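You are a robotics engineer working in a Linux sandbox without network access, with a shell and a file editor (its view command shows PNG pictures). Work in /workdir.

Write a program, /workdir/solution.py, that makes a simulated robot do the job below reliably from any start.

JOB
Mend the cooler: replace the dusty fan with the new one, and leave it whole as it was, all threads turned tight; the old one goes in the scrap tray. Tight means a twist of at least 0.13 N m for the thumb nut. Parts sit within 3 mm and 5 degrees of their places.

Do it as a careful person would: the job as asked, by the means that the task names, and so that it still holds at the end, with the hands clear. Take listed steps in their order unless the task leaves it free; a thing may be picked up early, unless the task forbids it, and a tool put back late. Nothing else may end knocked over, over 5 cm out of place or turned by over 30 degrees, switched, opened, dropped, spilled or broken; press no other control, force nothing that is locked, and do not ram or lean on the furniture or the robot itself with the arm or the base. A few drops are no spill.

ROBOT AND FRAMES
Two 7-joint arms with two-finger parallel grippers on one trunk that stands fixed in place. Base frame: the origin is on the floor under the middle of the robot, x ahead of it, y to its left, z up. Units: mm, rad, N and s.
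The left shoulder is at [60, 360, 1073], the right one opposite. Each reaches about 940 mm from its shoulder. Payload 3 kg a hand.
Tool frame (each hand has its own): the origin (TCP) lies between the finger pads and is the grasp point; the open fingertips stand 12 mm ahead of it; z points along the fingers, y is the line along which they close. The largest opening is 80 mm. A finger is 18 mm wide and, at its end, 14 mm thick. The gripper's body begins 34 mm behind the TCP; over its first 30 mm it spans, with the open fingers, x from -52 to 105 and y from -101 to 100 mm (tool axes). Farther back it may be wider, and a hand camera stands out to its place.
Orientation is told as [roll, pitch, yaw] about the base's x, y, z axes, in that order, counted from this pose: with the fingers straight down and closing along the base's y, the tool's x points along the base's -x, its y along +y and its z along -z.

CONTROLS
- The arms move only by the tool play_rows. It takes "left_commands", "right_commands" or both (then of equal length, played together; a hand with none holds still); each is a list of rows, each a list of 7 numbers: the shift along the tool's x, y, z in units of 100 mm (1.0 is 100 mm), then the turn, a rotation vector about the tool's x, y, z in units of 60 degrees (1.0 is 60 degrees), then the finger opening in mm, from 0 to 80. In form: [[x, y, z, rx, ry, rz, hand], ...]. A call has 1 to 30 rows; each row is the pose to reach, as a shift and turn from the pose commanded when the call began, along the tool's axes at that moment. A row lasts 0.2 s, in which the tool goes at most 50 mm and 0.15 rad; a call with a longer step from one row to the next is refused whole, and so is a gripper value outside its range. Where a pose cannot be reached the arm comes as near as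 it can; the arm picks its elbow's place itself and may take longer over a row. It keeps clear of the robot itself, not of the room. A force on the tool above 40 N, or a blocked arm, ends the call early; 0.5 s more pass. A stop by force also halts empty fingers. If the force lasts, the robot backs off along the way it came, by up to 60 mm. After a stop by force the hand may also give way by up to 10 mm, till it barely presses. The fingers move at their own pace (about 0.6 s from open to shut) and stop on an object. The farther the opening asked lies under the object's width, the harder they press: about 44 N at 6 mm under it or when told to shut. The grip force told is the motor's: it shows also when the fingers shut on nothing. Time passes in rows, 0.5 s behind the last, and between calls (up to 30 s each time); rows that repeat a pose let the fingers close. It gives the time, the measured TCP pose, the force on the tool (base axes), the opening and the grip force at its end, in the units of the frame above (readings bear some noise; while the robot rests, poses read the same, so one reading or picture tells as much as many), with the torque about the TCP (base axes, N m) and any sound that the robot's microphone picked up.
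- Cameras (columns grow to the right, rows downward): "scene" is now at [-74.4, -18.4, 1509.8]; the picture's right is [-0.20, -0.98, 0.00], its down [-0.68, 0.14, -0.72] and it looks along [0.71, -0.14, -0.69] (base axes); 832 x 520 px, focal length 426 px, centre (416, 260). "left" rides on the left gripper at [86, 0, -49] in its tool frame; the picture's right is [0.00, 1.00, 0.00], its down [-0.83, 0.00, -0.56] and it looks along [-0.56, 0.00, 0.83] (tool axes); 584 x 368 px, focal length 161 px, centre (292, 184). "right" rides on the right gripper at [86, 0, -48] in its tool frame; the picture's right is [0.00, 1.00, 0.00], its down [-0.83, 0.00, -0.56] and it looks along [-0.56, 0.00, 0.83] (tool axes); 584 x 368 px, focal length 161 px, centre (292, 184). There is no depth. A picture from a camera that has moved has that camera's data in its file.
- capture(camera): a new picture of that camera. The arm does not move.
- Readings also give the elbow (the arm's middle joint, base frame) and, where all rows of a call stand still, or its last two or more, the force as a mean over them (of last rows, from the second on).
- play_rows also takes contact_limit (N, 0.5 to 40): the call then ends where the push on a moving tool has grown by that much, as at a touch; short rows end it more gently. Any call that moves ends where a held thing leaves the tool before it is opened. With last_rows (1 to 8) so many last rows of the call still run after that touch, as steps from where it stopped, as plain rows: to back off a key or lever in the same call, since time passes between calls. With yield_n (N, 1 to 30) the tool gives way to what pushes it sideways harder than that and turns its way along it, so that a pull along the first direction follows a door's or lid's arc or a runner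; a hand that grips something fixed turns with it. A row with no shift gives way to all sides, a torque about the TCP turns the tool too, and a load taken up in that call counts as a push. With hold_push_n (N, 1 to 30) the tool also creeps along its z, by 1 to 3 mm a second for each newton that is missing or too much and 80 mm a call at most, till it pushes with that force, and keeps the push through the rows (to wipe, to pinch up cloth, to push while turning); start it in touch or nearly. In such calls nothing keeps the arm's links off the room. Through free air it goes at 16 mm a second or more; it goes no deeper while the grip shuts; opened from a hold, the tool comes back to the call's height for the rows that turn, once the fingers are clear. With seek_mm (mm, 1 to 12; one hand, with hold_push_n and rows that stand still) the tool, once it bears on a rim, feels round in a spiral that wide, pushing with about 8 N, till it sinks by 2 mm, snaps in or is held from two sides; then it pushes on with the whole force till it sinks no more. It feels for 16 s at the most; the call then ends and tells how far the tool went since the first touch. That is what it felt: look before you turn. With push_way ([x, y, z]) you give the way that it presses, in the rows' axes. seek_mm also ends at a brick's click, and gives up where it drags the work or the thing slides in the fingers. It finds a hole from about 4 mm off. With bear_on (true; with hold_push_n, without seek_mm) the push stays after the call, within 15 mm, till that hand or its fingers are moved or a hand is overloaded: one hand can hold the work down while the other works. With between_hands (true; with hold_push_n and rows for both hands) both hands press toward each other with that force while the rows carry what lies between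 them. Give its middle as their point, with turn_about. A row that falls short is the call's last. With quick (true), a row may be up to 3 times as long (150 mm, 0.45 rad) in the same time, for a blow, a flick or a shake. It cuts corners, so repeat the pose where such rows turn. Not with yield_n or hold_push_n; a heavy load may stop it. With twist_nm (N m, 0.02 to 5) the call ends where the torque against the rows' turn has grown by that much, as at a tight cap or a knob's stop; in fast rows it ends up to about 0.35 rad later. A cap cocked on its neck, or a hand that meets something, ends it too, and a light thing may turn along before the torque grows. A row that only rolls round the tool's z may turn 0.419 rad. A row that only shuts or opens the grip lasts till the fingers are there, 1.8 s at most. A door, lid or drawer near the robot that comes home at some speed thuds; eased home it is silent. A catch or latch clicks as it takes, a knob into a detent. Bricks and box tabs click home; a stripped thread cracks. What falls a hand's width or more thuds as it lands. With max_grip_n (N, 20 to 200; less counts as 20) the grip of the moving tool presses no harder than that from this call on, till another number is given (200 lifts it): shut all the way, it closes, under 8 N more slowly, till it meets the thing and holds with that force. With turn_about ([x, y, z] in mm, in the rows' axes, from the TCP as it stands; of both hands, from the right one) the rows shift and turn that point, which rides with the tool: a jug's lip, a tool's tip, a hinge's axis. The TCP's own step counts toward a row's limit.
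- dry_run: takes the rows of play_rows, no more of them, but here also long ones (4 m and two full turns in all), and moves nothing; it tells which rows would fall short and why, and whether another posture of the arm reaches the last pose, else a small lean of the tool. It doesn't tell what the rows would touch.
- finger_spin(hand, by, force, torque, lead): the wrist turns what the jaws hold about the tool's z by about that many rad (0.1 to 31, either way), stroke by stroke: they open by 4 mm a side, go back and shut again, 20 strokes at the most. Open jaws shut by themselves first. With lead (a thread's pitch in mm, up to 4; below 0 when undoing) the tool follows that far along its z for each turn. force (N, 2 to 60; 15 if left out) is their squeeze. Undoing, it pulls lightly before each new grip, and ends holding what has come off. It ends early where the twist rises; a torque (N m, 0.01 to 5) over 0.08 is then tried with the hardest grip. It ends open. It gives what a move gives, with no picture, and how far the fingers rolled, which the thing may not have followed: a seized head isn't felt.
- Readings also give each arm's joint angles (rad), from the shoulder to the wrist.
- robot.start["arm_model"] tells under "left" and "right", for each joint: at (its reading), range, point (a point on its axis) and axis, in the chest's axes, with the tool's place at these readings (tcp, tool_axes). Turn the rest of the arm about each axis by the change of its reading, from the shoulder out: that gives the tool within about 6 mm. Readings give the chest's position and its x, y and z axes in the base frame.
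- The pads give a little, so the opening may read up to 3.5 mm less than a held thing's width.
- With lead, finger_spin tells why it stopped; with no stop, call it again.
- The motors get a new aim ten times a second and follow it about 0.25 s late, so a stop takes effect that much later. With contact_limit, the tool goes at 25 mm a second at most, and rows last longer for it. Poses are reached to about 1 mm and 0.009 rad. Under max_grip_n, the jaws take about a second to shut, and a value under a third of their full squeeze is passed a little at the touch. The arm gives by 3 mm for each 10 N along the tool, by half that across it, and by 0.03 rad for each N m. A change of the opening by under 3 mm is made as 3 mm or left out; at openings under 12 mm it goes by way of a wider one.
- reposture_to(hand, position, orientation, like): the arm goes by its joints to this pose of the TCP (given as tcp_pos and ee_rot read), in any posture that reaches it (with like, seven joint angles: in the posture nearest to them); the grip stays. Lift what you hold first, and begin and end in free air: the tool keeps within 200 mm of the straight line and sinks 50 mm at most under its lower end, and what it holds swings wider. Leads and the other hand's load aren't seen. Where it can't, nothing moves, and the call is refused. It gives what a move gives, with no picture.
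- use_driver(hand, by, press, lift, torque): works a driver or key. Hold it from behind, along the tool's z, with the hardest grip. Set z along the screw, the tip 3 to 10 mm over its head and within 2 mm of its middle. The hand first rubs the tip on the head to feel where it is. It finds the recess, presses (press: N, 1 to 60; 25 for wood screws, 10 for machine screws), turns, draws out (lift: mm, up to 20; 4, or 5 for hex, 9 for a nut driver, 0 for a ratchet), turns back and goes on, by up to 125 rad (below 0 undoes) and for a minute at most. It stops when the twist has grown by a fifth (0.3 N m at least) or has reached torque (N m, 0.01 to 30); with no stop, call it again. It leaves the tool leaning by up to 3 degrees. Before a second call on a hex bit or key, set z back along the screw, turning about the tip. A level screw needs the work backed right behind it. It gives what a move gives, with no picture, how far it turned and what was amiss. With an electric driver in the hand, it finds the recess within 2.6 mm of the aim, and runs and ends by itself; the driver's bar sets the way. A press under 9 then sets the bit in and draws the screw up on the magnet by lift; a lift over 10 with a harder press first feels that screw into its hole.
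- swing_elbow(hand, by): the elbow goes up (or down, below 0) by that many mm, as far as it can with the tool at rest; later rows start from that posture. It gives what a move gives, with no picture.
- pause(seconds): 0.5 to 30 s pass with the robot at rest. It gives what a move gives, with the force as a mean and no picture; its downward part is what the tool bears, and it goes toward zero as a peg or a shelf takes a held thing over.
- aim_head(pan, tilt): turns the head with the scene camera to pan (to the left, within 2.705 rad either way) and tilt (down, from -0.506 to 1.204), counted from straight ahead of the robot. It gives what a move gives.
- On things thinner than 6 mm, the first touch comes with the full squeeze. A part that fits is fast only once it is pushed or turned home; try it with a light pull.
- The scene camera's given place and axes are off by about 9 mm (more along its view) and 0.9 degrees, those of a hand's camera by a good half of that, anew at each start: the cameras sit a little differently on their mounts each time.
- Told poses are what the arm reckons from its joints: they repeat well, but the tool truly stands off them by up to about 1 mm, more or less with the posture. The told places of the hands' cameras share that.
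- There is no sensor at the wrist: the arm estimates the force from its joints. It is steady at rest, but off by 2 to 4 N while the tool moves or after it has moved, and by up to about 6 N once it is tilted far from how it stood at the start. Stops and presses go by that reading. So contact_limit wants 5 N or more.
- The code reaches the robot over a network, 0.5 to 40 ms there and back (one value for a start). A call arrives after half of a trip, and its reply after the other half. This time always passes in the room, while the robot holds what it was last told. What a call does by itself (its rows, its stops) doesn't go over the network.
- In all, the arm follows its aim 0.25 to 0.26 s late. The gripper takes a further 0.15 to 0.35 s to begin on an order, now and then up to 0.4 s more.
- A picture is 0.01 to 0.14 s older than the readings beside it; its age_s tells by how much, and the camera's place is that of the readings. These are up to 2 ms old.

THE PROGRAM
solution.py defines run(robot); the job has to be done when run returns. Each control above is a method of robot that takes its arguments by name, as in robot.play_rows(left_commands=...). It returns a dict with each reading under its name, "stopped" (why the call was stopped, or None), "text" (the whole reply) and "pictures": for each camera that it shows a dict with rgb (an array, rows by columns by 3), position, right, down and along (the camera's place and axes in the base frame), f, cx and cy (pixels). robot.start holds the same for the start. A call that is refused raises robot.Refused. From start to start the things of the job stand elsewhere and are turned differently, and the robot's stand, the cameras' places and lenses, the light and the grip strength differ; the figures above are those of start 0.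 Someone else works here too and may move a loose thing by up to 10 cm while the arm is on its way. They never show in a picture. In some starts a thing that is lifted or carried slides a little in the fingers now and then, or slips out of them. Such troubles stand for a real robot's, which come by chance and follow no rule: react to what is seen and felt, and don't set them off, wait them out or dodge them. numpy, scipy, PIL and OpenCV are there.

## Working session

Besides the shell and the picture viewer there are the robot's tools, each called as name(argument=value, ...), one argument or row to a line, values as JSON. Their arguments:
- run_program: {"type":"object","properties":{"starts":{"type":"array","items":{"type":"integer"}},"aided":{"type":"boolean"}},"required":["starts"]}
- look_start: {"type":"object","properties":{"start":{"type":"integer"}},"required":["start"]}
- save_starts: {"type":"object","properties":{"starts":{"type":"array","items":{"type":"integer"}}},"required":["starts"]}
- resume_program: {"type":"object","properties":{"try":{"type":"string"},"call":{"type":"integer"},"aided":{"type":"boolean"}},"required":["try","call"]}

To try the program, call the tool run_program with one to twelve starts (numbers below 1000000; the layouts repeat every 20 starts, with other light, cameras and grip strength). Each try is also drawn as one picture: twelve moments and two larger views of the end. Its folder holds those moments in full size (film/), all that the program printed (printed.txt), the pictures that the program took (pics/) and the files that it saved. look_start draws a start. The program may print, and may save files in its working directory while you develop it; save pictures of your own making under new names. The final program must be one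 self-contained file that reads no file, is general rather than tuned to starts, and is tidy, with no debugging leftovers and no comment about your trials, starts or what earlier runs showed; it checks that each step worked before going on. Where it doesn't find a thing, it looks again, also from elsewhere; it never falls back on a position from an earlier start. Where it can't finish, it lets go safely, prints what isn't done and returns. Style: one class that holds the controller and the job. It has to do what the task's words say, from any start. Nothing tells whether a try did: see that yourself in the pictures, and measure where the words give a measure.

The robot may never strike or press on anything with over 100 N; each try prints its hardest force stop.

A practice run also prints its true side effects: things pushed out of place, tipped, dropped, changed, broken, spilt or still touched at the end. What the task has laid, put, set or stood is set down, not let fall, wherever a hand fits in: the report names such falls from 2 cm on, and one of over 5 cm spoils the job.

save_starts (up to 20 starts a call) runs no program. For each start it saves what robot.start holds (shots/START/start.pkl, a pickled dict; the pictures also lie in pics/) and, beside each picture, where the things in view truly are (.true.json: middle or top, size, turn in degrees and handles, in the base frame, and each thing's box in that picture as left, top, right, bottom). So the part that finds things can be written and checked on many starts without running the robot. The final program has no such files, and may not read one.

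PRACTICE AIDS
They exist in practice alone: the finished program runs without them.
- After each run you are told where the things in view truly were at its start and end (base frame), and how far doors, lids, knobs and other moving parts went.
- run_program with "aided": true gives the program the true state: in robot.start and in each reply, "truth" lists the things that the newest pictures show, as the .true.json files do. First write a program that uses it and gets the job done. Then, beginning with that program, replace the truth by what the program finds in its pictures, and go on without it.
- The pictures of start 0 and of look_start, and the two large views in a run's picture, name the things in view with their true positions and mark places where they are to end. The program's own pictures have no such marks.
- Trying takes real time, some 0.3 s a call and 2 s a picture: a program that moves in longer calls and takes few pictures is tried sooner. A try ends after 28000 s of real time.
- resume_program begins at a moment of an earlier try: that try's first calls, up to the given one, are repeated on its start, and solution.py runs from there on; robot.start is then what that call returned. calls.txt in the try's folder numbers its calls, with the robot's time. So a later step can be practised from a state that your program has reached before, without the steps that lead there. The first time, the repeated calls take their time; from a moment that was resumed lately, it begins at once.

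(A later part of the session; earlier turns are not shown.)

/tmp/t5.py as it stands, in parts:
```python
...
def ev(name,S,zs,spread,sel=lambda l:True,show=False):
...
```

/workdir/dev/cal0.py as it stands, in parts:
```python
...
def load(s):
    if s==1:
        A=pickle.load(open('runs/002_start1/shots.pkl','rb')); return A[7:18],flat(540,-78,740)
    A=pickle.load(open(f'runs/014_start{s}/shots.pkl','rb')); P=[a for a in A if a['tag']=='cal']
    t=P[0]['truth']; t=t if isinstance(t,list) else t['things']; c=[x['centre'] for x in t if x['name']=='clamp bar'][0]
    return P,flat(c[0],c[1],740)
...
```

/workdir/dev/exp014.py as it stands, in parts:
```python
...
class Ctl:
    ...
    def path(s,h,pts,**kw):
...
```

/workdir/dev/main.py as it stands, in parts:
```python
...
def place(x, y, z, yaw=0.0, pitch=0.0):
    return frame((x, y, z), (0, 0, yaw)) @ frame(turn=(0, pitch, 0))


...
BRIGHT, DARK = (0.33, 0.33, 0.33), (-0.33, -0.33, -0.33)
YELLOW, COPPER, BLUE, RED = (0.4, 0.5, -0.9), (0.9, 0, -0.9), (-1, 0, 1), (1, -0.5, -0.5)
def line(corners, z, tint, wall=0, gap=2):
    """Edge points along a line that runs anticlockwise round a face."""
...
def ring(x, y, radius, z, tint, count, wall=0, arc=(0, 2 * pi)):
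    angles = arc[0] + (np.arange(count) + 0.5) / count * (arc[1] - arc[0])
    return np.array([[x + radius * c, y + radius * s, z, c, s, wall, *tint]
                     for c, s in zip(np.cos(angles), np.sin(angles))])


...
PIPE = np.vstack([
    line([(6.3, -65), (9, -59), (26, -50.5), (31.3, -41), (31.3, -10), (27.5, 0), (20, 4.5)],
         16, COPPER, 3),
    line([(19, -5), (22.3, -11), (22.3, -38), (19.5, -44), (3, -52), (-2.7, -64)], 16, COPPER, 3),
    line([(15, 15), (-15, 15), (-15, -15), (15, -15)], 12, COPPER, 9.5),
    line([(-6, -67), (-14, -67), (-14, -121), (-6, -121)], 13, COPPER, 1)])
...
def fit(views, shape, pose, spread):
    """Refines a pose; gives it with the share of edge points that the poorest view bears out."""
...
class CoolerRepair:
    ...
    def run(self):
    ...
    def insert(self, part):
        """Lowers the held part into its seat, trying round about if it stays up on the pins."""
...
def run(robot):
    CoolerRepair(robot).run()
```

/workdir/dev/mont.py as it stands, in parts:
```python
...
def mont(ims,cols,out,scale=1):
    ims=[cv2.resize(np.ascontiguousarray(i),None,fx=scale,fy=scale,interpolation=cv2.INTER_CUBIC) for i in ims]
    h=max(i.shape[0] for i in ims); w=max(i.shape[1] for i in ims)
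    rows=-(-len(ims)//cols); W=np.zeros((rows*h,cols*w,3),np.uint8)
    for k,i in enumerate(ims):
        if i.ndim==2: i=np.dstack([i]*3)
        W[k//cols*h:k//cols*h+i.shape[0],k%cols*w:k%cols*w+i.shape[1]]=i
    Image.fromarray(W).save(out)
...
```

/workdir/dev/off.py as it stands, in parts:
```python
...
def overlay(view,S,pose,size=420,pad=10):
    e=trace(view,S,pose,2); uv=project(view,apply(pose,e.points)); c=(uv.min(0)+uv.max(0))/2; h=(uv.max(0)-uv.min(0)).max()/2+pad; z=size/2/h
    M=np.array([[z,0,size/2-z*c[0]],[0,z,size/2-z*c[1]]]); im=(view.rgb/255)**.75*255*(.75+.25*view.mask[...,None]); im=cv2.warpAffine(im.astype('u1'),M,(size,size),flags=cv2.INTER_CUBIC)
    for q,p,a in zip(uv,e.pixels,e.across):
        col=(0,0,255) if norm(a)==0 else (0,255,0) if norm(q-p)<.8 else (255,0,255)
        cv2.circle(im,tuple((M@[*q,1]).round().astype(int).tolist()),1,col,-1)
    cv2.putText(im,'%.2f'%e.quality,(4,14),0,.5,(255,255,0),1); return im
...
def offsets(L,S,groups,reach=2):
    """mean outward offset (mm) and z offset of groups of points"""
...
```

```bash
cd /workdir && cat dev/hook.py dev/mk.sh dev/off.py dev/mont.py /tmp/t5.py
```

```text
# ---- dev hook
import pickle as _pk, time as _tm, traceback as _tb
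_LOG = open('log.txt', 'w'); _PICS = []; _D = [0]; _T = {}
np.set_printoptions(suppress=True, precision=2, linewidth=220)
def _p(*a): print('  ' * _D[0], *a, file=_LOG, flush=True)
def _rel(s, T):
    sh, tu = between(s.board, T); return '(%.1f %.1f %.1f | %.1f %.1f %.1f)' % (*sh, *np.degrees(Rotation.from_rotvec(tu).as_euler('xyz')))
def _fmt(s, a):
    if isinstance(a, SimpleNamespace): return getattr(a, 'name', 'view')
    if isinstance(a, np.ndarray) and a.shape == (4, 4): return _rel(s, a)
    if isinstance(a, (float, np.floating)): return '%.2f' % a
    if isinstance(a, list): return '[%d]' % len(a)
    return str(a)
def _truth(s, part):
    key = part.name.replace('left ', '').replace('right ', '')
    return [(np.round(np.array(t['centre']) - s.board[:3, 3], 1).tolist(), t['yaw'] + 90, t['tilt']) for t in _T.get('t', []) if key in t['name'] and 'centre' in t]
def _wrap(name, post=None):
    f = getattr(CoolerRepair, name)
    def g(s, *a, **k):
        _p('>', name, *[_fmt(s, x) for x in a], 't=%.0f' % s.reading['time_s']); _D[0] += 1
        try: r = f(s, *a, **k)
        finally: _D[0] -= 1
        if r is not None or post: _p('<', name, _fmt(s, r) if r is not None else '', post(s, *a) if post else '')
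        return r
    setattr(CoolerRepair, name, g)
for _n in 'take_off scrap put_on screw_on inspect withdraw pick set_down lay_aside insert tighten turn_nut free_spot'.split(): _wrap(_n)
_wrap('find_board', lambda s: (s.board[:3, 3], heading(s.board)))
_wrap('calibrate', lambda s: (s.board[:3, 3], round(heading(s.board), 4), s.mount['right'][:3, 3], between(np.eye(4), s.mount['right'])[1] * 100))
_wrap('locate', lambda s, p: (_rel(s, p.pose), _truth(s, p)))
_wrap('hunt', lambda s, p, v: (_rel(s, p.pose), _truth(s, p)))
_wrap('reach_for', lambda s, p, *a: (s.hand, _rel(s, s.told())))
_wrap('check_hold', lambda s, p: (s.reading[s.hand + '_width'], s.reading[s.hand + '_finger_force'], _rel(s, s.told() @ inv(p.held))))
_wrap('feel_down', lambda s, *a: (_rel(s, s.told()), s.reading[s.hand + '_wrist_force'], s.reading[s.hand + '_width']))
_fit0 = fit; _S = [None]
def fit(views, shape, pose, spread):
    r = _fit0(views, shape, pose, spread)
    if _S[0]: _p('fit', [getattr(v, 'n', -1) for v in views], _rel(_S[0], r[0]), 'q %.2f' % r[1])
    return r
_look0 = CoolerRepair.look
def _look(s):
    v = _look0(s); v.n = len(_PICS)
    _PICS.append(dict(rgb=v.rgb.astype('u1'), mask=np.packbits(v.mask), camera=v.camera, focal=v.focal, centre=v.centre, told=s.told(), hand=s.hand, mount=s.mount[s.hand], board=s.board, width=s.reading[s.hand + '_width'], truth=_T.get('t'), poses={t.name: t.pose for t in s.things}, time=s.reading['time_s']))
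    return v
CoolerRepair.look = _look
class _Robot:
    def __init__(s, r): s._r = r; s.start = r.start; s.Refused = r.Refused; s.n = 0
    def __getattr__(s, name):
        f = getattr(s._r, name)
        def g(**k):
            o = f(**k); s.n += 1; t = o.get('truth')
            if t: _T['t'] = t if isinstance(t, list) else t['things']
            if name == 'finger_spin': _p('spin', k['torque'], o['stopped'], o['right_ee_rot'], o['right_width'], [l[:90] for l in o['text'].split('\n') if 'roll' in l])
            elif o.get('stopped') and not ('contact_limit' in k and 'as much as was asked' in o['stopped']): _p('!! call', s.n, o['stopped'][:200])
            snd = [l for l in o['text'].split('\n') if 'sound' in l.lower() or 'heard' in l.lower() or 'thud' in l.lower()]
            if snd: _p('!! sound', s.n, snd)
            return o
        return g
_play0 = CoolerRepair.play
def _play(s, steps, **k):
    r = _play0(s, steps, **k)
    if not r and not s.reading['stopped']: _p('!! short', s.robot.n, _rel(s, steps[-1][0]), _rel(s, s.told()), s.reading[s.hand + '_joint angles'])
    return r
CoolerRepair.play = _play
def run(robot):
    c = CoolerRepair(_Robot(robot)); _S[0] = c; t0 = _tm.process_time()
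    try: c.run()
    except Exception: _p(_tb.format_exc()); print(_tb.format_exc()[-600:])
    _p('END t', c.reading['time_s'], 'cpu', _tm.process_time() - t0, 'calls', c.robot.n, 'pics', len(_PICS))
    _pk.dump(_PICS, open('views.pkl', 'wb'))
#!/bin/bash
cd /workdir; cat dev/main.py dev/hook.py > solution.py; python -c "import ast;ast.parse(open('/workdir/solution.py').read())"
import sys,pickle; sys.path.insert(0,'/workdir/dev')
from main import *
import main
from mont import mont,bright
np.set_printoptions(suppress=True,precision=2,linewidth=200)
def views(run):
    out=[]
    for p in pickle.load(open(f'/workdir/runs/{run}/views.pkl','rb')):
        v=SimpleNamespace(**p); v.rgb=v.rgb.astype('f4'); v.mask=np.unpackbits(v.mask).reshape(v.rgb.shape[:2]); out.append(v)
    return out
def rel(B,T):
    sh,tu=between(B,T); return '(%.2f %.2f %.2f | %.1f %.1f %.1f)'%(*sh,*np.degrees(Rotation.from_rotvec(tu).as_euler('xyz')))
def overlay(view,S,pose,size=420,pad=10):
    e=trace(view,S,pose,2); uv=project(view,apply(pose,e.points)); c=(uv.min(0)+uv.max(0))/2; h=(uv.max(0)-uv.min(0)).max()/2+pad; z=size/2/h
    M=np.array([[z,0,size/2-z*c[0]],[0,z,size/2-z*c[1]]]); im=(view.rgb/255)**.75*255*(.75+.25*view.mask[...,None]); im=cv2.warpAffine(im.astype('u1'),M,(size,size),flags=cv2.INTER_CUBIC)
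    for q,p,a in zip(uv,e.pixels,e.across):
        col=(0,0,255) if norm(a)==0 else (0,255,0) if norm(q-p)<.8 else (255,0,255)
        cv2.circle(im,tuple((M@[*q,1]).round().astype(int).tolist()),1,col,-1)
    cv2.putText(im,'%.2f'%e.quality,(4,14),0,.5,(255,255,0),1); return im
class Fake:
    """replays old shots"""
    Refused=KeyError
    def __init__(s): s.start=pickle.load(open('/workdir/shots/1/start.pkl','rb'))
    def capture(s,camera): return {'pictures':{camera:s.p}}
def old(c,p):
    c.robot.p=p; c.reading=dict(c.reading); c.reading['right_tcp_pos']=p['tcp'][0]; c.reading['right_ee_rot']=Rotation.from_matrix(p['tcp'][1]@DOWN[:3,:3]).as_euler('xyz'); c.reading['right_width']=p.get('width',30); return c.look()
import re,glob
def locates(run):
    """(name, views, pose) for each locate of a run that ended"""
    V=views(run); out=[]; name=None
    for l in open(f'/workdir/runs/{run}/log.txt'):
        m=re.search(r'> locate (.*) t=',l)
        if m: name=m[1].replace('left ','').replace('right ','')
        m=re.search(r'fit \[(\d+), (\d+)\]',l)
        if m: ids=[int(m[1]),int(m[2])]
        m=re.search(r"< locate  \('\((.*?)\)'",l)
        if m:
            x=[float(a) for a in m[1].replace('|','').split()]; B=V[ids[0]].board
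            out.append(SimpleNamespace(run=run,name=name,ids=ids,views=[V[i] for i in ids],x=x,B=B,pose=B@frame(x[:3],Rotation.from_euler('xyz',x[3:],degrees=True).as_rotvec())))
    return out
def offsets(L,S,groups,reach=2):
    """mean outward offset (mm) and z offset of groups of points"""
    from scipy.optimize import least_squares
    rows=[]
    for l in L:
        for v in l.views:
            e=trace(v,S,l.pose,reach); n=np.c_[S[:,3:5],np.zeros(len(S))]
            d=lambda D: ((project(v,apply(l.pose,e.points+D))-project(v,apply(l.pose,e.points)))*e.across).sum(1)
            rows.append(np.c_[d(n),d(np.array([0,0,1.])),-misfit(v,e,l.pose),norm(e.across,axis=1)])
    R=np.array(rows)
    for name,g in groups:
        r=R[:,g].reshape(-1,4); k=r[:,3]>0
        if k.sum()<4: print('   ',name,'none'); continue
        r=r[k]; x=least_squares(lambda x:np.r_[r[:,:2]@x-r[:,2],x[1]*.3],[0,0],loss='cauchy',f_scale=.3).x; x1=least_squares(lambda x:r[:,0]*x-r[:,2],[0],loss='cauchy',f_scale=.3).x
        print('   ',name,'found %.2f w %.2f out %.2f | out %.2f z %.2f res %.2f'%(k.mean(),r[:,3].mean(),x1[0],*x,np.median(abs(r[:,:2]@x-r[:,2])/r[:,3])))
import sys,pickle,numpy as np,cv2
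from PIL import Image
def mont(ims,cols,out,scale=1):
    ims=[cv2.resize(np.ascontiguousarray(i),None,fx=scale,fy=scale,interpolation=cv2.INTER_CUBIC) for i in ims]
    h=max(i.shape[0] for i in ims); w=max(i.shape[1] for i in ims)
    rows=-(-len(ims)//cols); W=np.zeros((rows*h,cols*w,3),np.uint8)
    for k,i in enumerate(ims):
        if i.ndim==2: i=np.dstack([i]*3)
        W[k//cols*h:k//cols*h+i.shape[0],k%cols*w:k%cols*w+i.shape[1]]=i
    Image.fromarray(W).save(out)
def ortho(p,z,x0,x1,y0,y1,res=0.25):
    xs=np.arange(x1,x0,-res); ys=np.arange(y1,y0,-res)
    X,Y=np.meshgrid(xs,ys,indexing='ij'); P=np.stack([X,Y,np.full_like(X,z)],-1)-p['position']
    d=P@p['along']; u=p['cx']+p['f']*(P@p['right'])/d; v=p['cy']+p['f']*(P@p['down'])/d
    return cv2.remap(p['rgb'],(u-.5).astype('f4'),(v-.5).astype('f4'),cv2.INTER_CUBIC)
def grid(im,x0,x1,y0,y1,res,step=10):
    im=im.copy()
    for x in range(int(np.ceil(x0/step))*step,int(x1)+1,step):
        r=int(round((x1-x)/res)); 
        if 0<=r<im.shape[0]: im[r,::4]=(0,255,0); cv2.putText(im,str(x),(2,r-2),0,0.4,(255,255,0),1)
    for y in range(int(np.ceil(y0/step))*step,int(y1)+1,step):
        c=int(round((y1-y)/res)); 
        if 0<=c<im.shape[1]: im[::4,c]=(0,255,0); cv2.putText(im,str(y),(c+1,10),0,0.35,(255,255,0),1)
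    return im
def bright(im,g=0.7):
    im=im.astype('f4'); m=im.reshape(-1,3).mean(0); im=im*(m.mean()/m)**0.7
    return (255*np.clip(im/255,0,1)**g).astype('u1')
import sys; sys.path.insert(0,'/workdir/dev')
from off import *
L=[l for s in (0,1,2,13) for l in locates(f'015_start{s}')]
def ev(name,S,zs,spread,sel=lambda l:True,show=False):
    out={}; K=[]
    for l in L:
        if l.name!=name or not sel(l): continue
        z0=min(zs,key=lambda z:abs(z-l.x[2])); P=l.B@place(l.x[0],l.x[1],z0,np.radians(l.x[5]) if z0<10 or 'nut' in name else 0)
        P,q=fit(l.views,S,P,spread); sh,tu=between(l.B,P); out.setdefault(z0,[]).append((q,sh[2]-z0,sh[0]-l.x[0],sh[1]-l.x[1])); K.append(SimpleNamespace(views=l.views,pose=P))
        if show: print('     ',l.run,l.ids,rel(l.B,P),round(q,2))
    for z,o in out.items(): o=np.array(o); print('  z',z,len(o),'q mean %.2f min %.2f'%(o[:,0].mean(),o[:,0].min()),'dz %.2f sd %.2f max %.2f'%(o[:,1].mean(),o[:,1].std(),abs(o[:,1]).max()),'dxy',o[:,2:].mean(0))
    return K
if __name__=='__main__':
  for tint in ((.4,.5,-.9),(.6,.7,-.9),(.3,.9,-.8),(0,1.2,-.8),(.5,.8,-.7)):
    print(tint); S=np.vstack([ring(0,0,9,13,tint,28),ring(0,0,1.7,13,DARK,12)])
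    K=ev('thumb nut',S,(0,34,38.3),(5,5,2,.002,.002,1e-4)); offsets(K,S,[('rim',slice(0,28)),('hole',slice(28,40))])
  for tint in (DARK,(.3,-.3,-1),(.5,0,-1.1)):
    print(tint); S=np.vstack([fan_case(tint,12),ring(0,0,8,11,BRIGHT,28),ring(0,0,18.2,11.8,DARK,24)])
    K=ev('new fan',S,(0,14),(5,5,2,.002,.002,.1)); offsets(K,S,[('s1',slice(0,10)),('flat',slice(10,28)),('s2',slice(28,38)),('arc',slice(38,62)),('hub',slice(62,90)),('inlet',slice(90,None))])
```

```bash
cd /workdir && sed -n 760,960p dev/main.py; cat runs/015_start1/log.txt | tail -30
```

```text
        points = apply(pose, part.shape[:, :3] if points is None else points)
        blocks = [(self.board, *PLATE), (self.board, *STUDS)]
        blocks += [(other.pose, other.shape[:, :2].min(0), other.shape[:, :2].max(0),
                    self.height(other.pose) + other.shape[:, 2].max())
                   for other in self.things if other is not part and other.pose is not None]
        tallest = 0
        for origin, low, high, top in blocks:
            local = apply(inv(origin), points)[:, :2]
            if ((local + margin > low) & (local - margin < high)).all(1).any():
                tallest = max(tallest, top)
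        return tallest

    def free_spot(self, part, tried):
        """A nearby place on the bare table with room for the held part and the fingers."""
        now = self.told() @ inv(part.held)
        level = place(0, 0, self.board[2, 3], heading(now))
        fingers = [(x, side * (self.load_width / 2 + 18), 0) for x in (-9, 9) for side in (-1, 1)]
        outline = np.vstack([apply(level, part.shape[::3, :3]), apply(level @ part.held, fingers)])
        steps = np.arange(-400, 401, 10)
        spots = np.stack(np.meshgrid(steps, steps), -1).reshape(-1, 2) + self.map_centre
        room = self.room[self.cells(spots[:, None] + outline[:, :2])].min(1)
        reach = norm(spots + (level @ part.held)[:2, 3] - SHOULDERS["right"], axis=1)
        cost = (norm(spots - now[:2, 3], axis=1) - 6 * np.minimum(room, 22)
                + 3 * np.maximum(0, abs(reach - 530) - 180))
        for k in np.argsort(cost):
            spot = frame((*spots[k], 0)) @ level
            if (room[k] > 6 and self.strain(spot @ part.held) < 10 and reach[k] < REACH[1] - 20
                    and self.crowding(spot @ part.held) == 0 and self.skyline(part, spot, 15) == 0
                    and all(apart(spot, other) > 50 for other in tried)):
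                return spot
        raise RuntimeError(f"the table has no room for the {part.name}")

    # ------------------------------------------------------------------------------------- motion

    def told(self):
        turn = Rotation.from_euler("xyz", self.reading[self.hand + "_ee_rot"])
        return frame(self.reading[self.hand + "_tcp_pos"], turn.as_rotvec())

    def adopt_reading(self):
        self.aim[self.hand] = self.told()
        self.jaws[self.hand] = min(80, self.reading[self.hand + "_width"])

    def wrist(self, pose, hand):
        """How far a pose turns the wrist from the middle of its range."""
        x, y = pose[:2, 3] - SHOULDERS[hand]
        return (heading(pose) - np.arctan2(y, x) - 0.8 + pi) % (2 * pi) - pi

    def strain(self, pose, hand=None):
        """How awkward a pose is for an arm: 10 and more where it is out of reach."""
        hand = hand or self.hand
        reach, wrist = norm(pose[:2, 3] - SHOULDERS[hand]), abs(self.wrist(pose, hand))
        beyond = max(REACH[0] - reach, reach - REACH[1], 100 * (wrist - 2.4))
        return 0.3 * wrist + (20 + beyond if beyond > 0 else 0)

    def spell(self, pose):
        """A pose as x, y, z, yaw and pitch, with the yaw unwound as the wrist will have it."""
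        x, y = pose[:2, 3] - SHOULDERS[self.hand]
        yaw = np.arctan2(y, x) + 0.8 + self.wrist(pose, self.hand)
        return np.array([*pose[:3, 3], yaw, -np.arcsin(pose[2, 0])])

    def play(self, steps, **limits):
        """Plays (pose, opening) steps as one call. True if it ran to its end."""
        start, rows = self.aim[self.hand] @ DOWN, []
        for pose, jaws in steps:
            shift, turn = between(start, pose @ DOWN)
            rows.append([*shift / 100, *turn * 3 / pi, jaws])
        rows = np.round(rows, 3)
        self.reading = self.robot.play_rows(**{self.hand + "_commands": rows.tolist()}, **limits)
        aim = start @ frame(rows[-1, :3] * 100, rows[-1, 3:6] * pi / 3) @ DOWN
        if self.reading["stopped"]:
            aim[2, 3] = self.told()[2, 3]
        shift, turn = between(aim, self.told())
        arrived = norm(shift) < 3 and norm(turn) < 0.05
        self.aim[self.hand], self.jaws[self.hand] = aim if arrived else self.told(), rows[-1, 6]
        return arrived and not self.reading["stopped"]

    def set_jaws(self, opening):
        self.play([(self.aim[self.hand], opening)])

    def move(self, poses, step=45, jaws=None, rests=0, **limits):
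        """Goes through the poses in straight lines. True if it got to the last."""
        rows = [self.spell(self.aim[self.hand])]
        for end in map(self.spell, poses):
            way = end - rows[-1]
            count = int(np.ceil(max(norm(way[:3]) / step, norm(way[3:]) / 0.13) - 1e-3))
            rows += list(np.linspace(rows[-1], end, count + 1)[1:])
        steps = [(place(*row), self.jaws[self.hand] if jaws is None else jaws)
                 for row in (rows[1:] or rows) + rows[-1:] * rests]
        return all(self.play(steps[k:k + 30], **limits) for k in range(0, len(steps), 30))

    def travel(self, pose, jaws):
        """Takes the empty hand to a pose by way of a safe height, and lets it come to rest."""
        for safe in (70, 130):
            ends = (self.aim[self.hand], pose)
            if apart(*ends) < 8 and safe == 70:
                safe = 0
            path = [above(end, max(0, safe - self.height(end))) for end in ends]
            if self.move(path + [pose], jaws=jaws, rests=2) or not self.reading["stopped"]:
                return
        raise RuntimeError("the arm met something on its way")

    def settle(self, pose):
        """Goes to a pose in free air and takes out the arm's small lag."""
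        for _ in range(3):
            self.move([pose], step=10)
            shift, turn = between(self.aim[self.hand], self.told())
            if norm(shift) < 0.35 and norm(turn) < 0.004:
                return
            self.aim[self.hand] = self.aim[self.hand] @ frame(0.7 * shift, 0.7 * turn)
        self.move([pose], step=10)

    def rest(self):
        x, y = SHOULDERS[self.hand]
        now = self.aim[self.hand]
        self.move([above(now, max(0, 150 - self.height(now)))])
        self.travel(place(x + 340, y, 1080), 80)

    def change_to(self, hand):
        if hand != self.hand:
            self.rest()
            self.hand = hand


def run(robot):
    CoolerRepair(robot).run()
     fit [36, 37] (7.6 -267.9 -0.2 | 0.0 0.1 0.2) q 0.83
   < locate  ('(7.6 -267.9 -0.2 | 0.0 0.1 0.2)', [([6.6, -266.7, 9.8], 0.0, 0)])
   > locate dusty fan t=360
     fit [38, 39] (-35.9 -94.3 14.0 | 0.0 -0.3 -0.1) q 0.99
     fit [38, 39] (-35.9 -94.3 14.0 | 0.0 -0.3 -0.1) q 0.99
   < locate  ('(-35.9 -94.3 14.0 | 0.0 -0.3 -0.1)', [([-36.4, -93.7, 18.8], 0.0, 0)])
   > pick dusty fan t=364
     > reach_for dusty fan -0.00 t=364
     < reach_for True ('right', '(-27.7 -93.9 30.1 | 0.0 -0.5 -0.4)')
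     > check_hold dusty fan t=371
       fit [40] (-35.9 -94.4 14.0 | -0.0 -0.6 0.3) q 0.83
     < check_hold True (53.1, 44.0, '(-35.8 -93.8 14.0 | -0.0 -0.6 -0.4)')
   < pick True 
   > set_down dusty fan (7.6 -267.9 3.8 | 0.0 0.1 0.2) t=373
     !! call 160 stopped in row 13 (right hand): the arm was blocked (forearm on something outside); the commanded pose is now the measured one
     > feel_down (15.9 -267.9 19.8 | 0.0 0.1 0.2) 8 t=376
       !! call 161 stopped in row 1 (right hand): the arm was blocked (forearm on something outside); the commanded pose is now the measured one
     < feel_down 27.01 ('(14.7 -250.4 46.8 | -0.1 -0.4 0.6)', [0.4, -0.6, 1.7], 53.1)
   < set_down False 
   > lay_aside dusty fan t=378
     > free_spot dusty fan [0] t=378
     < free_spot (-129.5 -290.2 0.0 | 0.0 0.0 0.6) 
     > set_down dusty fan (-129.5 -290.2 0.0 | 0.0 0.0 0.6) t=378
       !! call 162 stopped in row 3 (right hand): the arm was blocked (forearm on something outside); the commanded pose is now the measured one
       > feel_down (-121.2 -290.2 16.0 | 0.0 0.0 0.6) 8 t=378
 > withdraw t=378
   > feel_down (12.7 -249.7 16.1 | -0.2 -0.3 0.8) inf t=378
     !! call 163 stopped in row 14 (right hand): the arm was blocked (forearm on something outside); the commanded pose is now the measured one
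   < feel_down 17.12 ('(15.8 -249.8 33.2 | 0.2 -0.6 0.9)', [-1.4, 1.2, 1.6], 53.1)
 END t 387.2 cpu 9.909172976999999 calls 167 pics 41
```

```bash
cd /workdir && cat > /tmp/t6.py <<'E'
import sys; sys.path.insert(0,'/tmp')
from t5 import *
P0=PIPE
def pipe(fin=True,plate=True):
    parts=[('outer1',line([(6.6,-65.2),(9.4,-59.6),(26.4,-51.1)],16,COPPER,3)),('outer2',line([(26.4,-51.1),(30,-46.8),(31.5,-41)],16,COPPER,3)),
    ('straight',line([(31.5,-41),(31.5,-10)],16,COPPER,3)),('outer3',line([(31.5,-10),(30.6,-4.6),(27.8,0.3),(20,4.8)],16,COPPER,3)),
    ('in1',line([(19.2,-4.9),(22.4,-11)],16,COPPER,3)),('in2',line([(22.4,-11),(22.4,-38)],16,COPPER,3)),('in3',line([(22.4,-38),(19.5,-44),(2.8,-51.7),(-3,-63.8)],16,COPPER,3)),
    ('pl+y',line([(15.2,15.2),(-15.2,15.2)],12,COPPER,9.5)),('pl-x',line([(-15.2,15.2),(-15.2,-15.2)],12,COPPER,9.5)),('pl-y',line([(-15.2,-15.2),(15.2,-15.2)],12,COPPER,9.5)),
    ('lip1',line([(-6,-66.7),(-13.4,-66.7)],13,COPPER,1)),('lip2',line([(-13.4,-66.7),(-13.4,-121.3)],13,COPPER,1)),('lip3',line([(-13.4,-121.3),(-6,-121.3)],13,COPPER,1))]
    if fin: parts.append(('fin',line([(10.3,-120),(10.3,-68)],13,COPPER,13,3)))
    S=np.vstack([p for _,p in parts]); i=0; G=[]
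    for n,p in parts: G.append((n,slice(i,i+len(p)))); i+=len(p)
    return S,G
if __name__=='__main__':
  print('old'); ev('heat pipe',PIPE,(0,14),(5,5,2,.03,.03,.1),show=True)
  for fin in (False,True):
    S,G=pipe(fin); print(fin); K=ev('heat pipe',S,(0,14),(5,5,2,.03,.03,.1),show=True)
    K=ev('heat pipe',S,(14,),(5,5,.01,.0001,.0001,.1),sel=lambda l:l.x[2]>10); offsets(K,S,G)
E
python /tmp/t6.py; grep -h "< locate" runs/015_start0/log.txt | head -20; cat runs/015_start1/calls.txt | sed -n 150,162p | cut -c1-200
```

```text
old
      015_start0 [30, 31] (0.39 0.07 14.67 | 0.1 -0.4 0.3) 0.75
      015_start0 [33, 34] (-139.16 -201.21 -1.31 | 0.0 -1.5 0.2) 0.89
      015_start0 [52, 53] (-139.49 -201.19 -1.14 | -0.4 -0.9 0.5) 0.85
      015_start0 [55, 56] (-0.34 0.39 15.06 | 0.9 0.2 -0.0) 0.78
      015_start0 [89, 90] (-0.21 0.43 15.04 | 0.8 0.3 -0.0) 0.73
      015_start1 [30, 31] (0.46 0.01 14.87 | 1.4 -0.5 -0.4) 0.83
      015_start1 [33, 34] (-178.92 -100.77 -1.50 | -0.6 -1.4 -0.6) 0.86
      015_start2 [36, 37] (0.14 -0.03 14.71 | 0.4 0.1 0.2) 0.75
      015_start2 [39, 40] (-180.10 -110.27 -1.23 | -0.6 -1.4 0.3) 0.85
      015_start2 [58, 59] (-179.92 -110.03 -1.37 | -0.5 -1.0 0.2) 0.86
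      015_start2 [61, 62] (0.50 0.36 14.70 | 0.7 -0.4 0.1) 0.77
      015_start2 [116, 117] (0.13 0.57 14.60 | 0.4 -0.3 0.2) 0.69
      015_start13 [33, 34] (0.27 -0.14 14.63 | 0.6 -1.0 0.1) 0.78
      015_start13 [36, 37] (-180.23 -0.02 -1.25 | -0.3 -1.3 -0.2) 0.86
      015_start13 [55, 56] (-180.28 -0.02 -1.03 | -0.4 -1.0 -0.1) 0.86
      015_start13 [58, 59] (-0.23 -0.18 14.83 | 0.8 -0.4 -0.3) 0.81
  z 14 9 q mean 0.77 min 0.69 dz 0.79 sd 0.16 max 1.06 dxy [-0.02 -0.01]
  z 0 7 q mean 0.86 min 0.85 dz -1.26 sd 0.14 max 1.50 dxy [-0. -0.]
False
      015_start0 [30, 31] (0.47 -0.27 14.35 | -0.0 -1.4 -0.0) 0.77
      015_start0 [33, 34] (-139.64 -200.95 -1.94 | -0.3 -0.6 0.1) 0.9
      015_start0 [52, 53] (-139.69 -201.07 -1.53 | -0.4 -0.6 0.2) 0.9
      015_start0 [55, 56] (-0.31 0.46 14.44 | 1.1 -0.2 -0.5) 0.82
      015_start0 [89, 90] (-0.21 0.50 14.59 | 0.9 0.0 -0.5) 0.81
      015_start1 [30, 31] (0.33 -0.12 14.39 | 0.6 -0.6 -0.4) 0.8
      015_start1 [33, 34] (-179.27 -100.61 -2.12 | -1.2 -1.1 -0.7) 0.83
      015_start2 [36, 37] (0.25 0.22 14.17 | 0.9 -0.6 -0.3) 0.78
      015_start2 [39, 40] (-180.43 -109.89 -1.92 | -1.0 -0.5 0.1) 0.84
      015_start2 [58, 59] (-180.21 -109.77 -1.89 | -0.9 -0.2 -0.0) 0.89
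      015_start2 [61, 62] (0.52 0.66 14.19 | 0.9 -0.5 -0.4) 0.82
      015_start2 [116, 117] (0.15 0.64 14.24 | 0.6 -0.5 -0.3) 0.83
      015_start13 [33, 34] (-0.02 0.15 14.03 | 0.4 -0.4 -0.2) 0.82
      015_start13 [36, 37] (-180.62 0.26 -1.82 | -0.8 -0.5 -0.3) 0.88
      015_start13 [55, 56] (-180.62 0.22 -1.55 | -0.9 -0.4 -0.2) 0.89
      015_start13 [58, 59] (-0.42 0.08 14.25 | 0.6 -0.1 -0.6) 0.83
  z 14 9 q mean 0.81 min 0.77 dz 0.30 sd 0.16 max 0.59 dxy [-0.06  0.08]
  z 0 7 q mean 0.87 min 0.83 dz -1.82 sd 0.20 max 2.12 dxy [-0.34  0.24]
  z 14 9 q mean 0.80 min 0.74 dz 0.00 sd 0.00 max 0.01 dxy [-0.21  0.01]
    outer1 found 1.00 w 1.00 out 0.05 | out 0.02 z -0.13 res 0.32
    outer2 found 1.00 w 0.99 out -0.41 | out -0.34 z 0.49 res 0.36
    straight found 1.00 w 1.00 out 0.19 | out 0.25 z -0.68 res 0.15
    outer3 found 1.00 w 1.00 out -0.06 | out -0.42 z 0.75 res 0.22
    in1 found 1.00 w 1.00 out -0.05 | out 0.42 z 1.45 res 0.32
    in2 found 1.00 w 1.00 out 0.37 | out 0.38 z 0.43 res 0.25
    in3 found 1.00 w 1.00 out -0.11 | out 0.03 z -0.33 res 0.28
    pl+y found 0.78 w 0.92 out 0.07 | out -2.43 z 3.45 res 0.20
    pl-x found 0.73 w 0.99 out -0.08 | out -0.22 z 0.46 res 0.12
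    pl-y found 0.85 w 0.88 out -0.05 | out 0.32 z 0.75 res 0.66
    lip1 found 1.00 w 1.00 out 0.02 | out -0.02 z 0.24 res 0.19
    lip2 found 0.79 w 0.92 out 0.02 | out 0.11 z -0.24 res 0.15
    lip3 found 0.50 w 1.00 out -0.07 | out 0.00 z -2.62 res 0.16
True
      015_start0 [30, 31] (-0.38 -0.14 15.27 | 0.4 1.8 0.2) 0.73
      015_start0 [33, 34] (-139.67 -200.96 -1.96 | -0.4 -0.5 0.1) 0.9
      015_start0 [52, 53] (-139.76 -201.06 -1.54 | -0.5 -0.4 0.2) 0.9
      015_start0 [55, 56] (-0.57 0.50 14.69 | 1.0 1.0 -0.4) 0.82
      015_start0 [89, 90] (-0.36 0.48 14.70 | 0.8 0.7 -0.4) 0.79
      015_start1 [30, 31] (0.29 0.06 14.38 | 0.9 -0.3 -0.5) 0.84
      015_start1 [33, 34] (-179.21 -100.60 -2.08 | -1.0 -1.2 -0.8) 0.82
      015_start2 [36, 37] (0.03 0.16 14.20 | 0.5 0.4 -0.1) 0.82
      015_start2 [39, 40] (-180.47 -109.72 -1.96 | -0.8 -0.2 -0.1) 0.82
      015_start2 [58, 59] (-180.36 -109.67 -1.83 | -0.8 0.5 -0.1) 0.84
      015_start2 [61, 62] (0.36 0.59 14.23 | 0.6 0.2 -0.3) 0.77
      015_start2 [116, 117] (-0.10 0.52 14.09 | -0.1 0.6 -0.1) 0.81
      015_start13 [33, 34] (-0.05 0.20 14.11 | 0.7 -0.3 -0.3) 0.84
      015_start13 [36, 37] (-180.69 0.27 -1.81 | -0.8 -0.3 -0.2) 0.84
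      015_start13 [55, 56] (-180.63 0.26 -1.51 | -0.7 -0.3 -0.3) 0.88
      015_start13 [58, 59] (-0.44 0.05 14.22 | 0.5 -0.2 -0.5) 0.85
  z 14 9 q mean 0.81 min 0.73 dz 0.43 sd 0.36 max 1.27 dxy [-0.28  0.09]
  z 0 7 q mean 0.86 min 0.82 dz -1.81 sd 0.20 max 2.08 dxy [-0.38  0.29]
  z 14 9 q mean 0.79 min 0.72 dz 0.00 sd 0.00 max 0.01 dxy [-0.21  0.01]
    outer1 found 1.00 w 1.00 out 0.05 | out 0.02 z -0.12 res 0.32
    outer2 found 1.00 w 0.99 out -0.40 | out -0.34 z 0.53 res 0.35
    straight found 1.00 w 1.00 out 0.19 | out 0.25 z -0.71 res 0.15
    outer3 found 1.00 w 1.00 out -0.07 | out -0.43 z 0.76 res 0.21
    in1 found 1.00 w 1.00 out -0.04 | out 0.42 z 1.46 res 0.35
    in2 found 1.00 w 1.00 out 0.37 | out 0.38 z 0.37 res 0.26
    in3 found 1.00 w 1.00 out -0.11 | out 0.02 z -0.32 res 0.28
    pl+y found 0.78 w 0.92 out 0.07 | out -2.43 z 3.44 res 0.18
    pl-x found 0.73 w 0.99 out -0.08 | out -0.23 z 0.49 res 0.12
    pl-y found 0.85 w 0.88 out -0.05 | out 0.34 z 0.79 res 0.64
    lip1 found 1.00 w 1.00 out 0.02 | out -0.02 z 0.25 res 0.19
    lip2 found 0.80 w 0.92 out 0.02 | out 0.18 z -0.44 res 0.14
    lip3 found 0.50 w 1.00 out -0.07 | out -0.00 z -2.26 res 0.16
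    fin found 0.82 w 0.99 out -0.01 | out 0.20 z 3.19 res 0.37
   < locate  ('(-0.1 29.8 34.1 | 0.1 0.0 0.0)', [([0.0, 29.6, 40.6], 0.0, 0), ([0.0, -30.4, 40.6], 0.0, 0)])
   < locate  ('(-160.1 31.3 -1.0 | 0.1 0.0 0.0)', [([-160.0, 30.6, 5.6], -62.0, 0), ([0.0, -30.4, 40.6], 0.0, 0)])
   < locate  ('(-0.2 -29.3 33.8 | 0.1 0.0 0.0)', [([-160.0, 30.6, 5.6], -62.0, 0), ([0.0, -30.4, 40.6], 0.0, 0)])
   < locate  ('(-159.4 -30.3 -0.5 | 0.1 0.0 0.0)', [([-160.0, 30.6, 5.6], -62.0, 0), ([-159.0, -30.4, 5.6], 153.0, 0)])
   < locate  ('(0.1 -1.4 30.8 | 0.1 0.0 -0.1)', [([0.0, -0.4, 36.6], 0.0, 0)])
   < locate  ('(-150.8 -118.9 0.4 | 0.2 0.0 0.0)', [([-151.0, -118.4, 5.6], 0.0, 0)])
   < locate  ('(0.4 0.1 14.7 | 0.1 -0.3 0.3)', [([8.0, -53.4, 21.6], 0.0, 0)])
   < locate  ('(-139.2 -201.2 -1.3 | 0.0 -1.4 0.2)', [([-131.0, -254.4, 7.6], 1.0, 1)])
   < locate  ('(7.1 -267.6 -0.4 | 0.1 0.3 0.1)', [([7.0, -267.4, 10.6], 0.0, 0)])
   < locate  ('(-36.5 -93.9 14.1 | 0.0 0.1 0.1)', [([-36.0, -94.4, 19.6], 0.0, 0)])
   < locate  ('(6.9 -267.8 -0.0 | -0.1 0.4 0.3)', [([7.0, -267.4, 10.6], 0.0, 0)])
   < locate  ('(8.8 -267.6 3.7 | 0.0 -0.2 -0.0)', [([9.0, -267.4, 9.6], 0.0, 0)])
   < locate  ('(-72.4 139.4 -1.2 | -0.0 -0.2 -131.3)', [([-73.0, 138.6, 5.6], 229.0, 0)])
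   < locate  ('(-35.4 -94.1 13.7 | 0.0 0.2 0.8)', [([-35.0, -94.4, 19.6], 0.0, 0)])
   < locate  ('(-139.5 -201.2 -1.1 | -0.4 -1.0 0.5)', [([-131.0, -254.4, 7.6], 1.0, 1)])
   < locate  ('(-0.3 0.4 15.1 | 0.9 0.2 -0.0)', [([8.0, -52.4, 21.6], 0.0, 0)])
   < locate  ('(-150.7 -118.8 0.5 | 0.2 0.0 0.0)', [([-151.0, -118.4, 5.6], 0.0, 0)])
   < locate  ('(0.5 -1.2 31.8 | 0.1 0.0 0.3)', [([1.0, 0.6, 36.6], 0.0, 0)])
   < locate  ('(-0.6 -0.8 31.7 | 0.1 0.0 -0.1)', [([-1.0, 0.6, 36.6], 0.0, 0)])
   < locate  ('(0.1 -0.6 31.5 | 0.2 0.0 -0.0)', [([0.0, 0.6, 36.6], 0.0, 0)])
150 363.8 s capture
151 364.9 s play_rows
152 365.6 s play_rows
153 366.4 s play_rows
154 367.1 s play_rows
155 367.8 s play_rows
156 369.7 s play_rows
157 371.4 s play_rows
158 371.4 s capture
159 373.1 s play_rows
160 376.2 s play_rows
161 377.5 s play_rows
162 378.5 s play_rows
```

```bash
cd /workdir && cat > /tmp/t7.py <<'E'
import sys; sys.path.insert(0,'/tmp')
from t5 import *
def bar(tint,holes=16,hw=6.1,wall=0,r=1.9,gap=3):
    parts=[('+x',line([(hw,-34),(hw,34)],4,tint,wall,gap)),('+y',line([(5.3,36),(3,37.5),(-3,37.5),(-5.3,36)],4,tint,wall,gap)),('-x',line([(-hw,34),(-hw,-34)],4,tint,wall,gap)),('-y',line([(-5.3,-36),(-3,-37.5),(3,-37.5),(5.3,-36)],4,tint,wall,gap))]
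    if holes: parts+=[('h+',ring(0,30,r,4,DARK,holes)),('h-',ring(0,-30,r,4,DARK,holes))]
    S=np.vstack([p for _,p in parts]); i=0; G=[]
    for n,p in parts: G.append((n,slice(i,i+len(p)))); i+=len(p)
    return S,G
if __name__=='__main__':
  for tint in ((.5,.5,.5),(0,.5,1),(0,0,1.4),(0,.8,.7)):
    for holes in (0,8,16):
      S,G=bar(tint,holes); print(tint,holes); K=ev('clamp bar',S,(0,30),(5,5,2,.002,.002,.1))
E
python /tmp/t7.py
```

```text
(0.5, 0.5, 0.5) 0
  z 30 29 q mean 0.61 min 0.48 dz 2.39 sd 0.82 max 3.82 dxy [0.   0.67]
  z 0 7 q mean 0.63 min 0.52 dz 0.21 sd 0.16 max 0.37 dxy [ 0.06 -0.02]
(0.5, 0.5, 0.5) 8
  z 30 29 q mean 0.57 min 0.50 dz 1.21 sd 0.43 max 2.22 dxy [-0.    0.62]
  z 0 7 q mean 0.71 min 0.63 dz -0.03 sd 0.09 max 0.18 dxy [0.06 0.26]
(0.5, 0.5, 0.5) 16
  z 30 29 q mean 0.51 min 0.42 dz 1.11 sd 0.49 max 3.00 dxy [-0.02  0.59]
  z 0 7 q mean 0.76 min 0.67 dz -0.24 sd 0.15 max 0.44 dxy [0.07 0.4 ]
(0, 0.5, 1) 0
  z 30 29 q mean 0.69 min 0.63 dz 2.09 sd 0.82 max 3.66 dxy [0.01 0.67]
  z 0 7 q mean 0.59 min 0.50 dz 0.21 sd 0.17 max 0.38 dxy [ 0.06 -0.02]
(0, 0.5, 1) 8
  z 30 29 q mean 0.62 min 0.50 dz 1.14 sd 0.40 max 2.02 dxy [-0.    0.63]
  z 0 7 q mean 0.69 min 0.60 dz -0.03 sd 0.08 max 0.17 dxy [0.06 0.26]
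(0, 0.5, 1) 16
  z 30 29 q mean 0.55 min 0.43 dz 1.09 sd 0.52 max 3.28 dxy [-0.01  0.59]
  z 0 7 q mean 0.73 min 0.65 dz -0.25 sd 0.15 max 0.45 dxy [0.07 0.4 ]
(0, 0, 1.4) 0
  z 30 29 q mean 0.72 min 0.65 dz 2.00 sd 0.81 max 3.52 dxy [0.01 0.67]
  z 0 7 q mean 0.56 min 0.43 dz 0.20 sd 0.19 max 0.37 dxy [ 0.06 -0.02]
(0, 0, 1.4) 8
  z 30 29 q mean 0.65 min 0.51 dz 1.14 sd 0.39 max 1.88 dxy [-0.    0.63]
  z 0 7 q mean 0.67 min 0.56 dz -0.04 sd 0.09 max 0.17 dxy [0.06 0.27]
(0, 0, 1.4) 16
  z 30 29 q mean 0.57 min 0.43 dz 1.08 sd 0.50 max 3.16 dxy [-0.01  0.59]
  z 0 7 q mean 0.72 min 0.63 dz -0.25 sd 0.15 max 0.44 dxy [0.07 0.4 ]
(0, 0.8, 0.7) 0
  z 30 29 q mean 0.66 min 0.59 dz 2.17 sd 0.83 max 3.89 dxy [0.01 0.67]
  z 0 7 q mean 0.60 min 0.52 dz 0.21 sd 0.17 max 0.37 dxy [ 0.06 -0.02]
(0, 0.8, 0.7) 8
  z 30 29 q mean 0.60 min 0.51 dz 1.16 sd 0.41 max 2.13 dxy [-0.    0.63]
  z 0 7 q mean 0.70 min 0.63 dz -0.03 sd 0.09 max 0.17 dxy [0.06 0.26]
(0, 0.8, 0.7) 16
  z 30 29 q mean 0.53 min 0.43 dz 1.09 sd 0.49 max 3.06 dxy [-0.02  0.59]
  z 0 7 q mean 0.74 min 0.67 dz -0.25 sd 0.15 max 0.45 dxy [0.07 0.4 ]
```

```bash
cd /workdir && cat > /tmp/t8.py <<'E'
import sys; sys.path.insert(0,'/tmp')
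from t7 import *
S,G=bar((0,.5,1),8)
ims=[]
seen=set()
for l in L:
    if l.name=='clamp bar':
        key=(l.run,l.x[2]>10)
        if key in seen or l.run[-2:] in ('t1','t2'): continue
        seen.add(key)
        P=l.B@place(l.x[0],l.x[1]+.6,30 if l.x[2]>10 else 0,np.radians(l.x[5]))
        P,q=fit(l.views,S,P,(5,5,.01,.002,.002,.1))
        ims+=[overlay(v,S,P,380) for v in l.views]
mont(ims,4,'v/bar2.png')
E
python /tmp/t8.py
```

```text
(no output)
```

View /workdir/v/bar2.png

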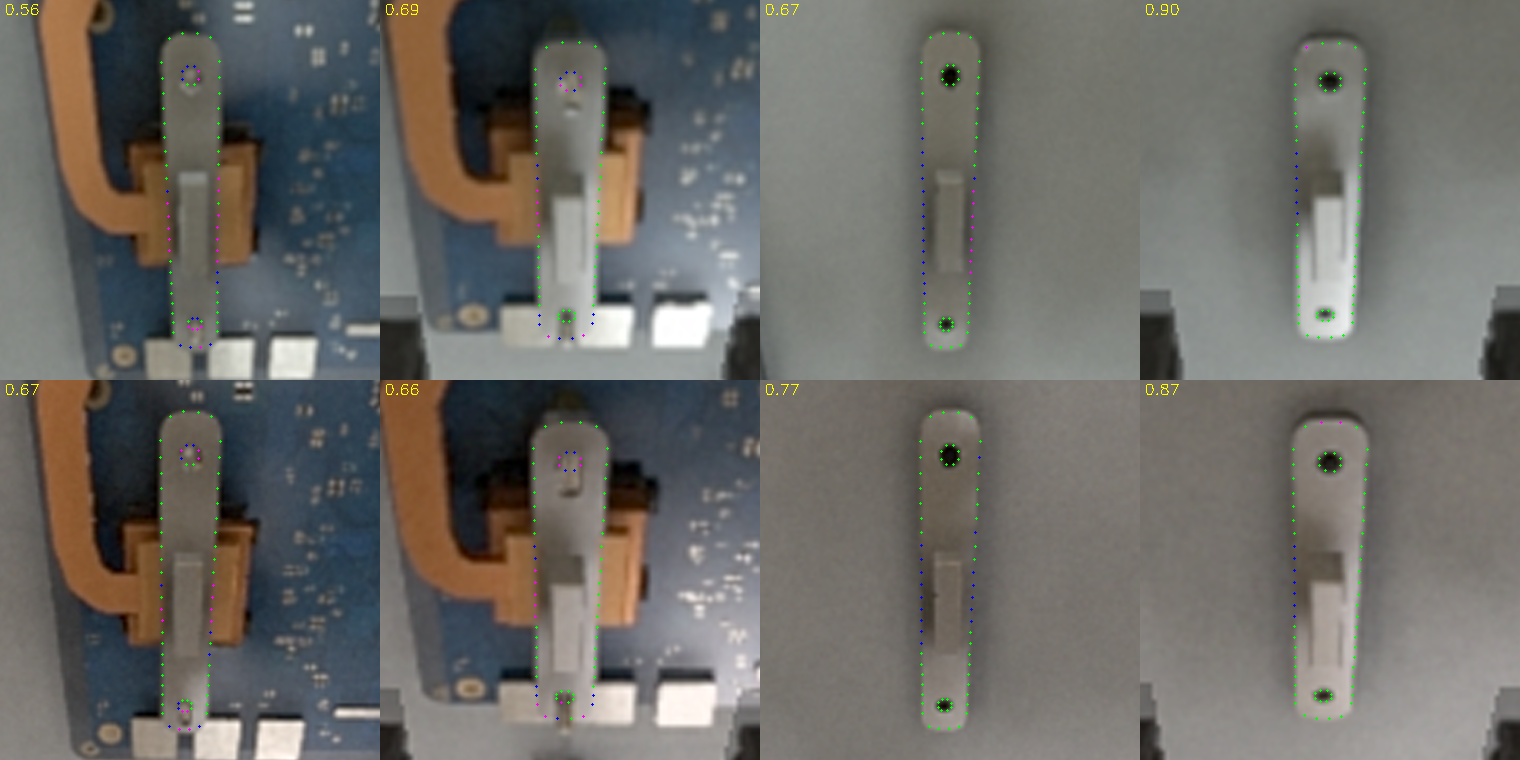

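```bash
cd /workdir && python - <<'E'
import json,glob
for s in range(20):
    t=json.load(open(glob.glob(f'shots/{s}/pics/*scene*.true.json')[0])); T=t if isinstance(t,list) else t['things']
    d={x['name']:x for x in T}
    if s==0: print(list(d))
    g=lambda k:[ [round(v) for v in x.get('centre',x.get('top'))[:2]] for n,x in d.items() if k in n]
    print(s,'bar',g('clamp'),'new',g('new fan'),'tray',g('tray'))
E
python - <<'E'
import sys; sys.path.insert(0,'/workdir/dev')
from mont import *
import glob
ims=[np.array(Image.open(glob.glob(f'/workdir/shots/{s}/pics/*scene.png')[0]).convert('RGB')) for s in (1,8,14,19)]
mont(ims,2,'/workdir/v/sc.png',0.85)
E
```

```text
['new fan', 'copper heat pipe', 'clamp bar', 'thumb nut', 'dusty fan', 'scrap tray', 'rubber foot', 'plug block', 'battery cover', 'battery cell']
0 bar [[790, -78]] new [[717, 61]] tray [[797, -345]]
1 bar [[540, -78]] new [[463, 60]] tray [[547, -345]]
2 bar [[590, -78]] new [[432, -89]] tray [[597, -345]]
3 bar [[690, -78]] new [[538, 3]] tray [[697, -345]]
4 bar [[540, -78]] new [[542, 84]] tray [[547, -345]]
5 bar [[590, -128]] new [[553, 84]] tray [[597, -395]]
6 bar [[590, -78]] new [[495, 115]] tray [[597, -345]]
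7 bar [[540, -78]] new [[583, 162]] tray [[547, -345]]
8 bar [[690, -78]] new [[702, 131]] tray [[697, -345]]
9 bar [[590, -78]] new [[566, 160]] tray [[597, -345]]
10 bar [[690, -178]] new [[637, -15]] tray [[697, -445]]
11 bar [[590, -78]] new [[505, 151]] tray [[597, -345]]
12 bar [[540, -78]] new [[650, 72]] tray [[547, -345]]
13 bar [[490, -78]] new [[580, -202]] tray [[497, -345]]
14 bar [[490, -78]] new [[334, -219]] tray [[497, -345]]
15 bar [[540, -128]] new [[623, -146]] tray [[547, -395]]
16 bar [[640, -128]] new [[601, 78]] tray [[647, -395]]
17 bar [[640, -78]] new [[609, 125]] tray [[647, -345]]
18 bar [[540, -128]] new [[525, 8]] tray [[547, -395]]
19 bar [[540, -128]] new [[698, 60]] tray [[547, -395]]
```

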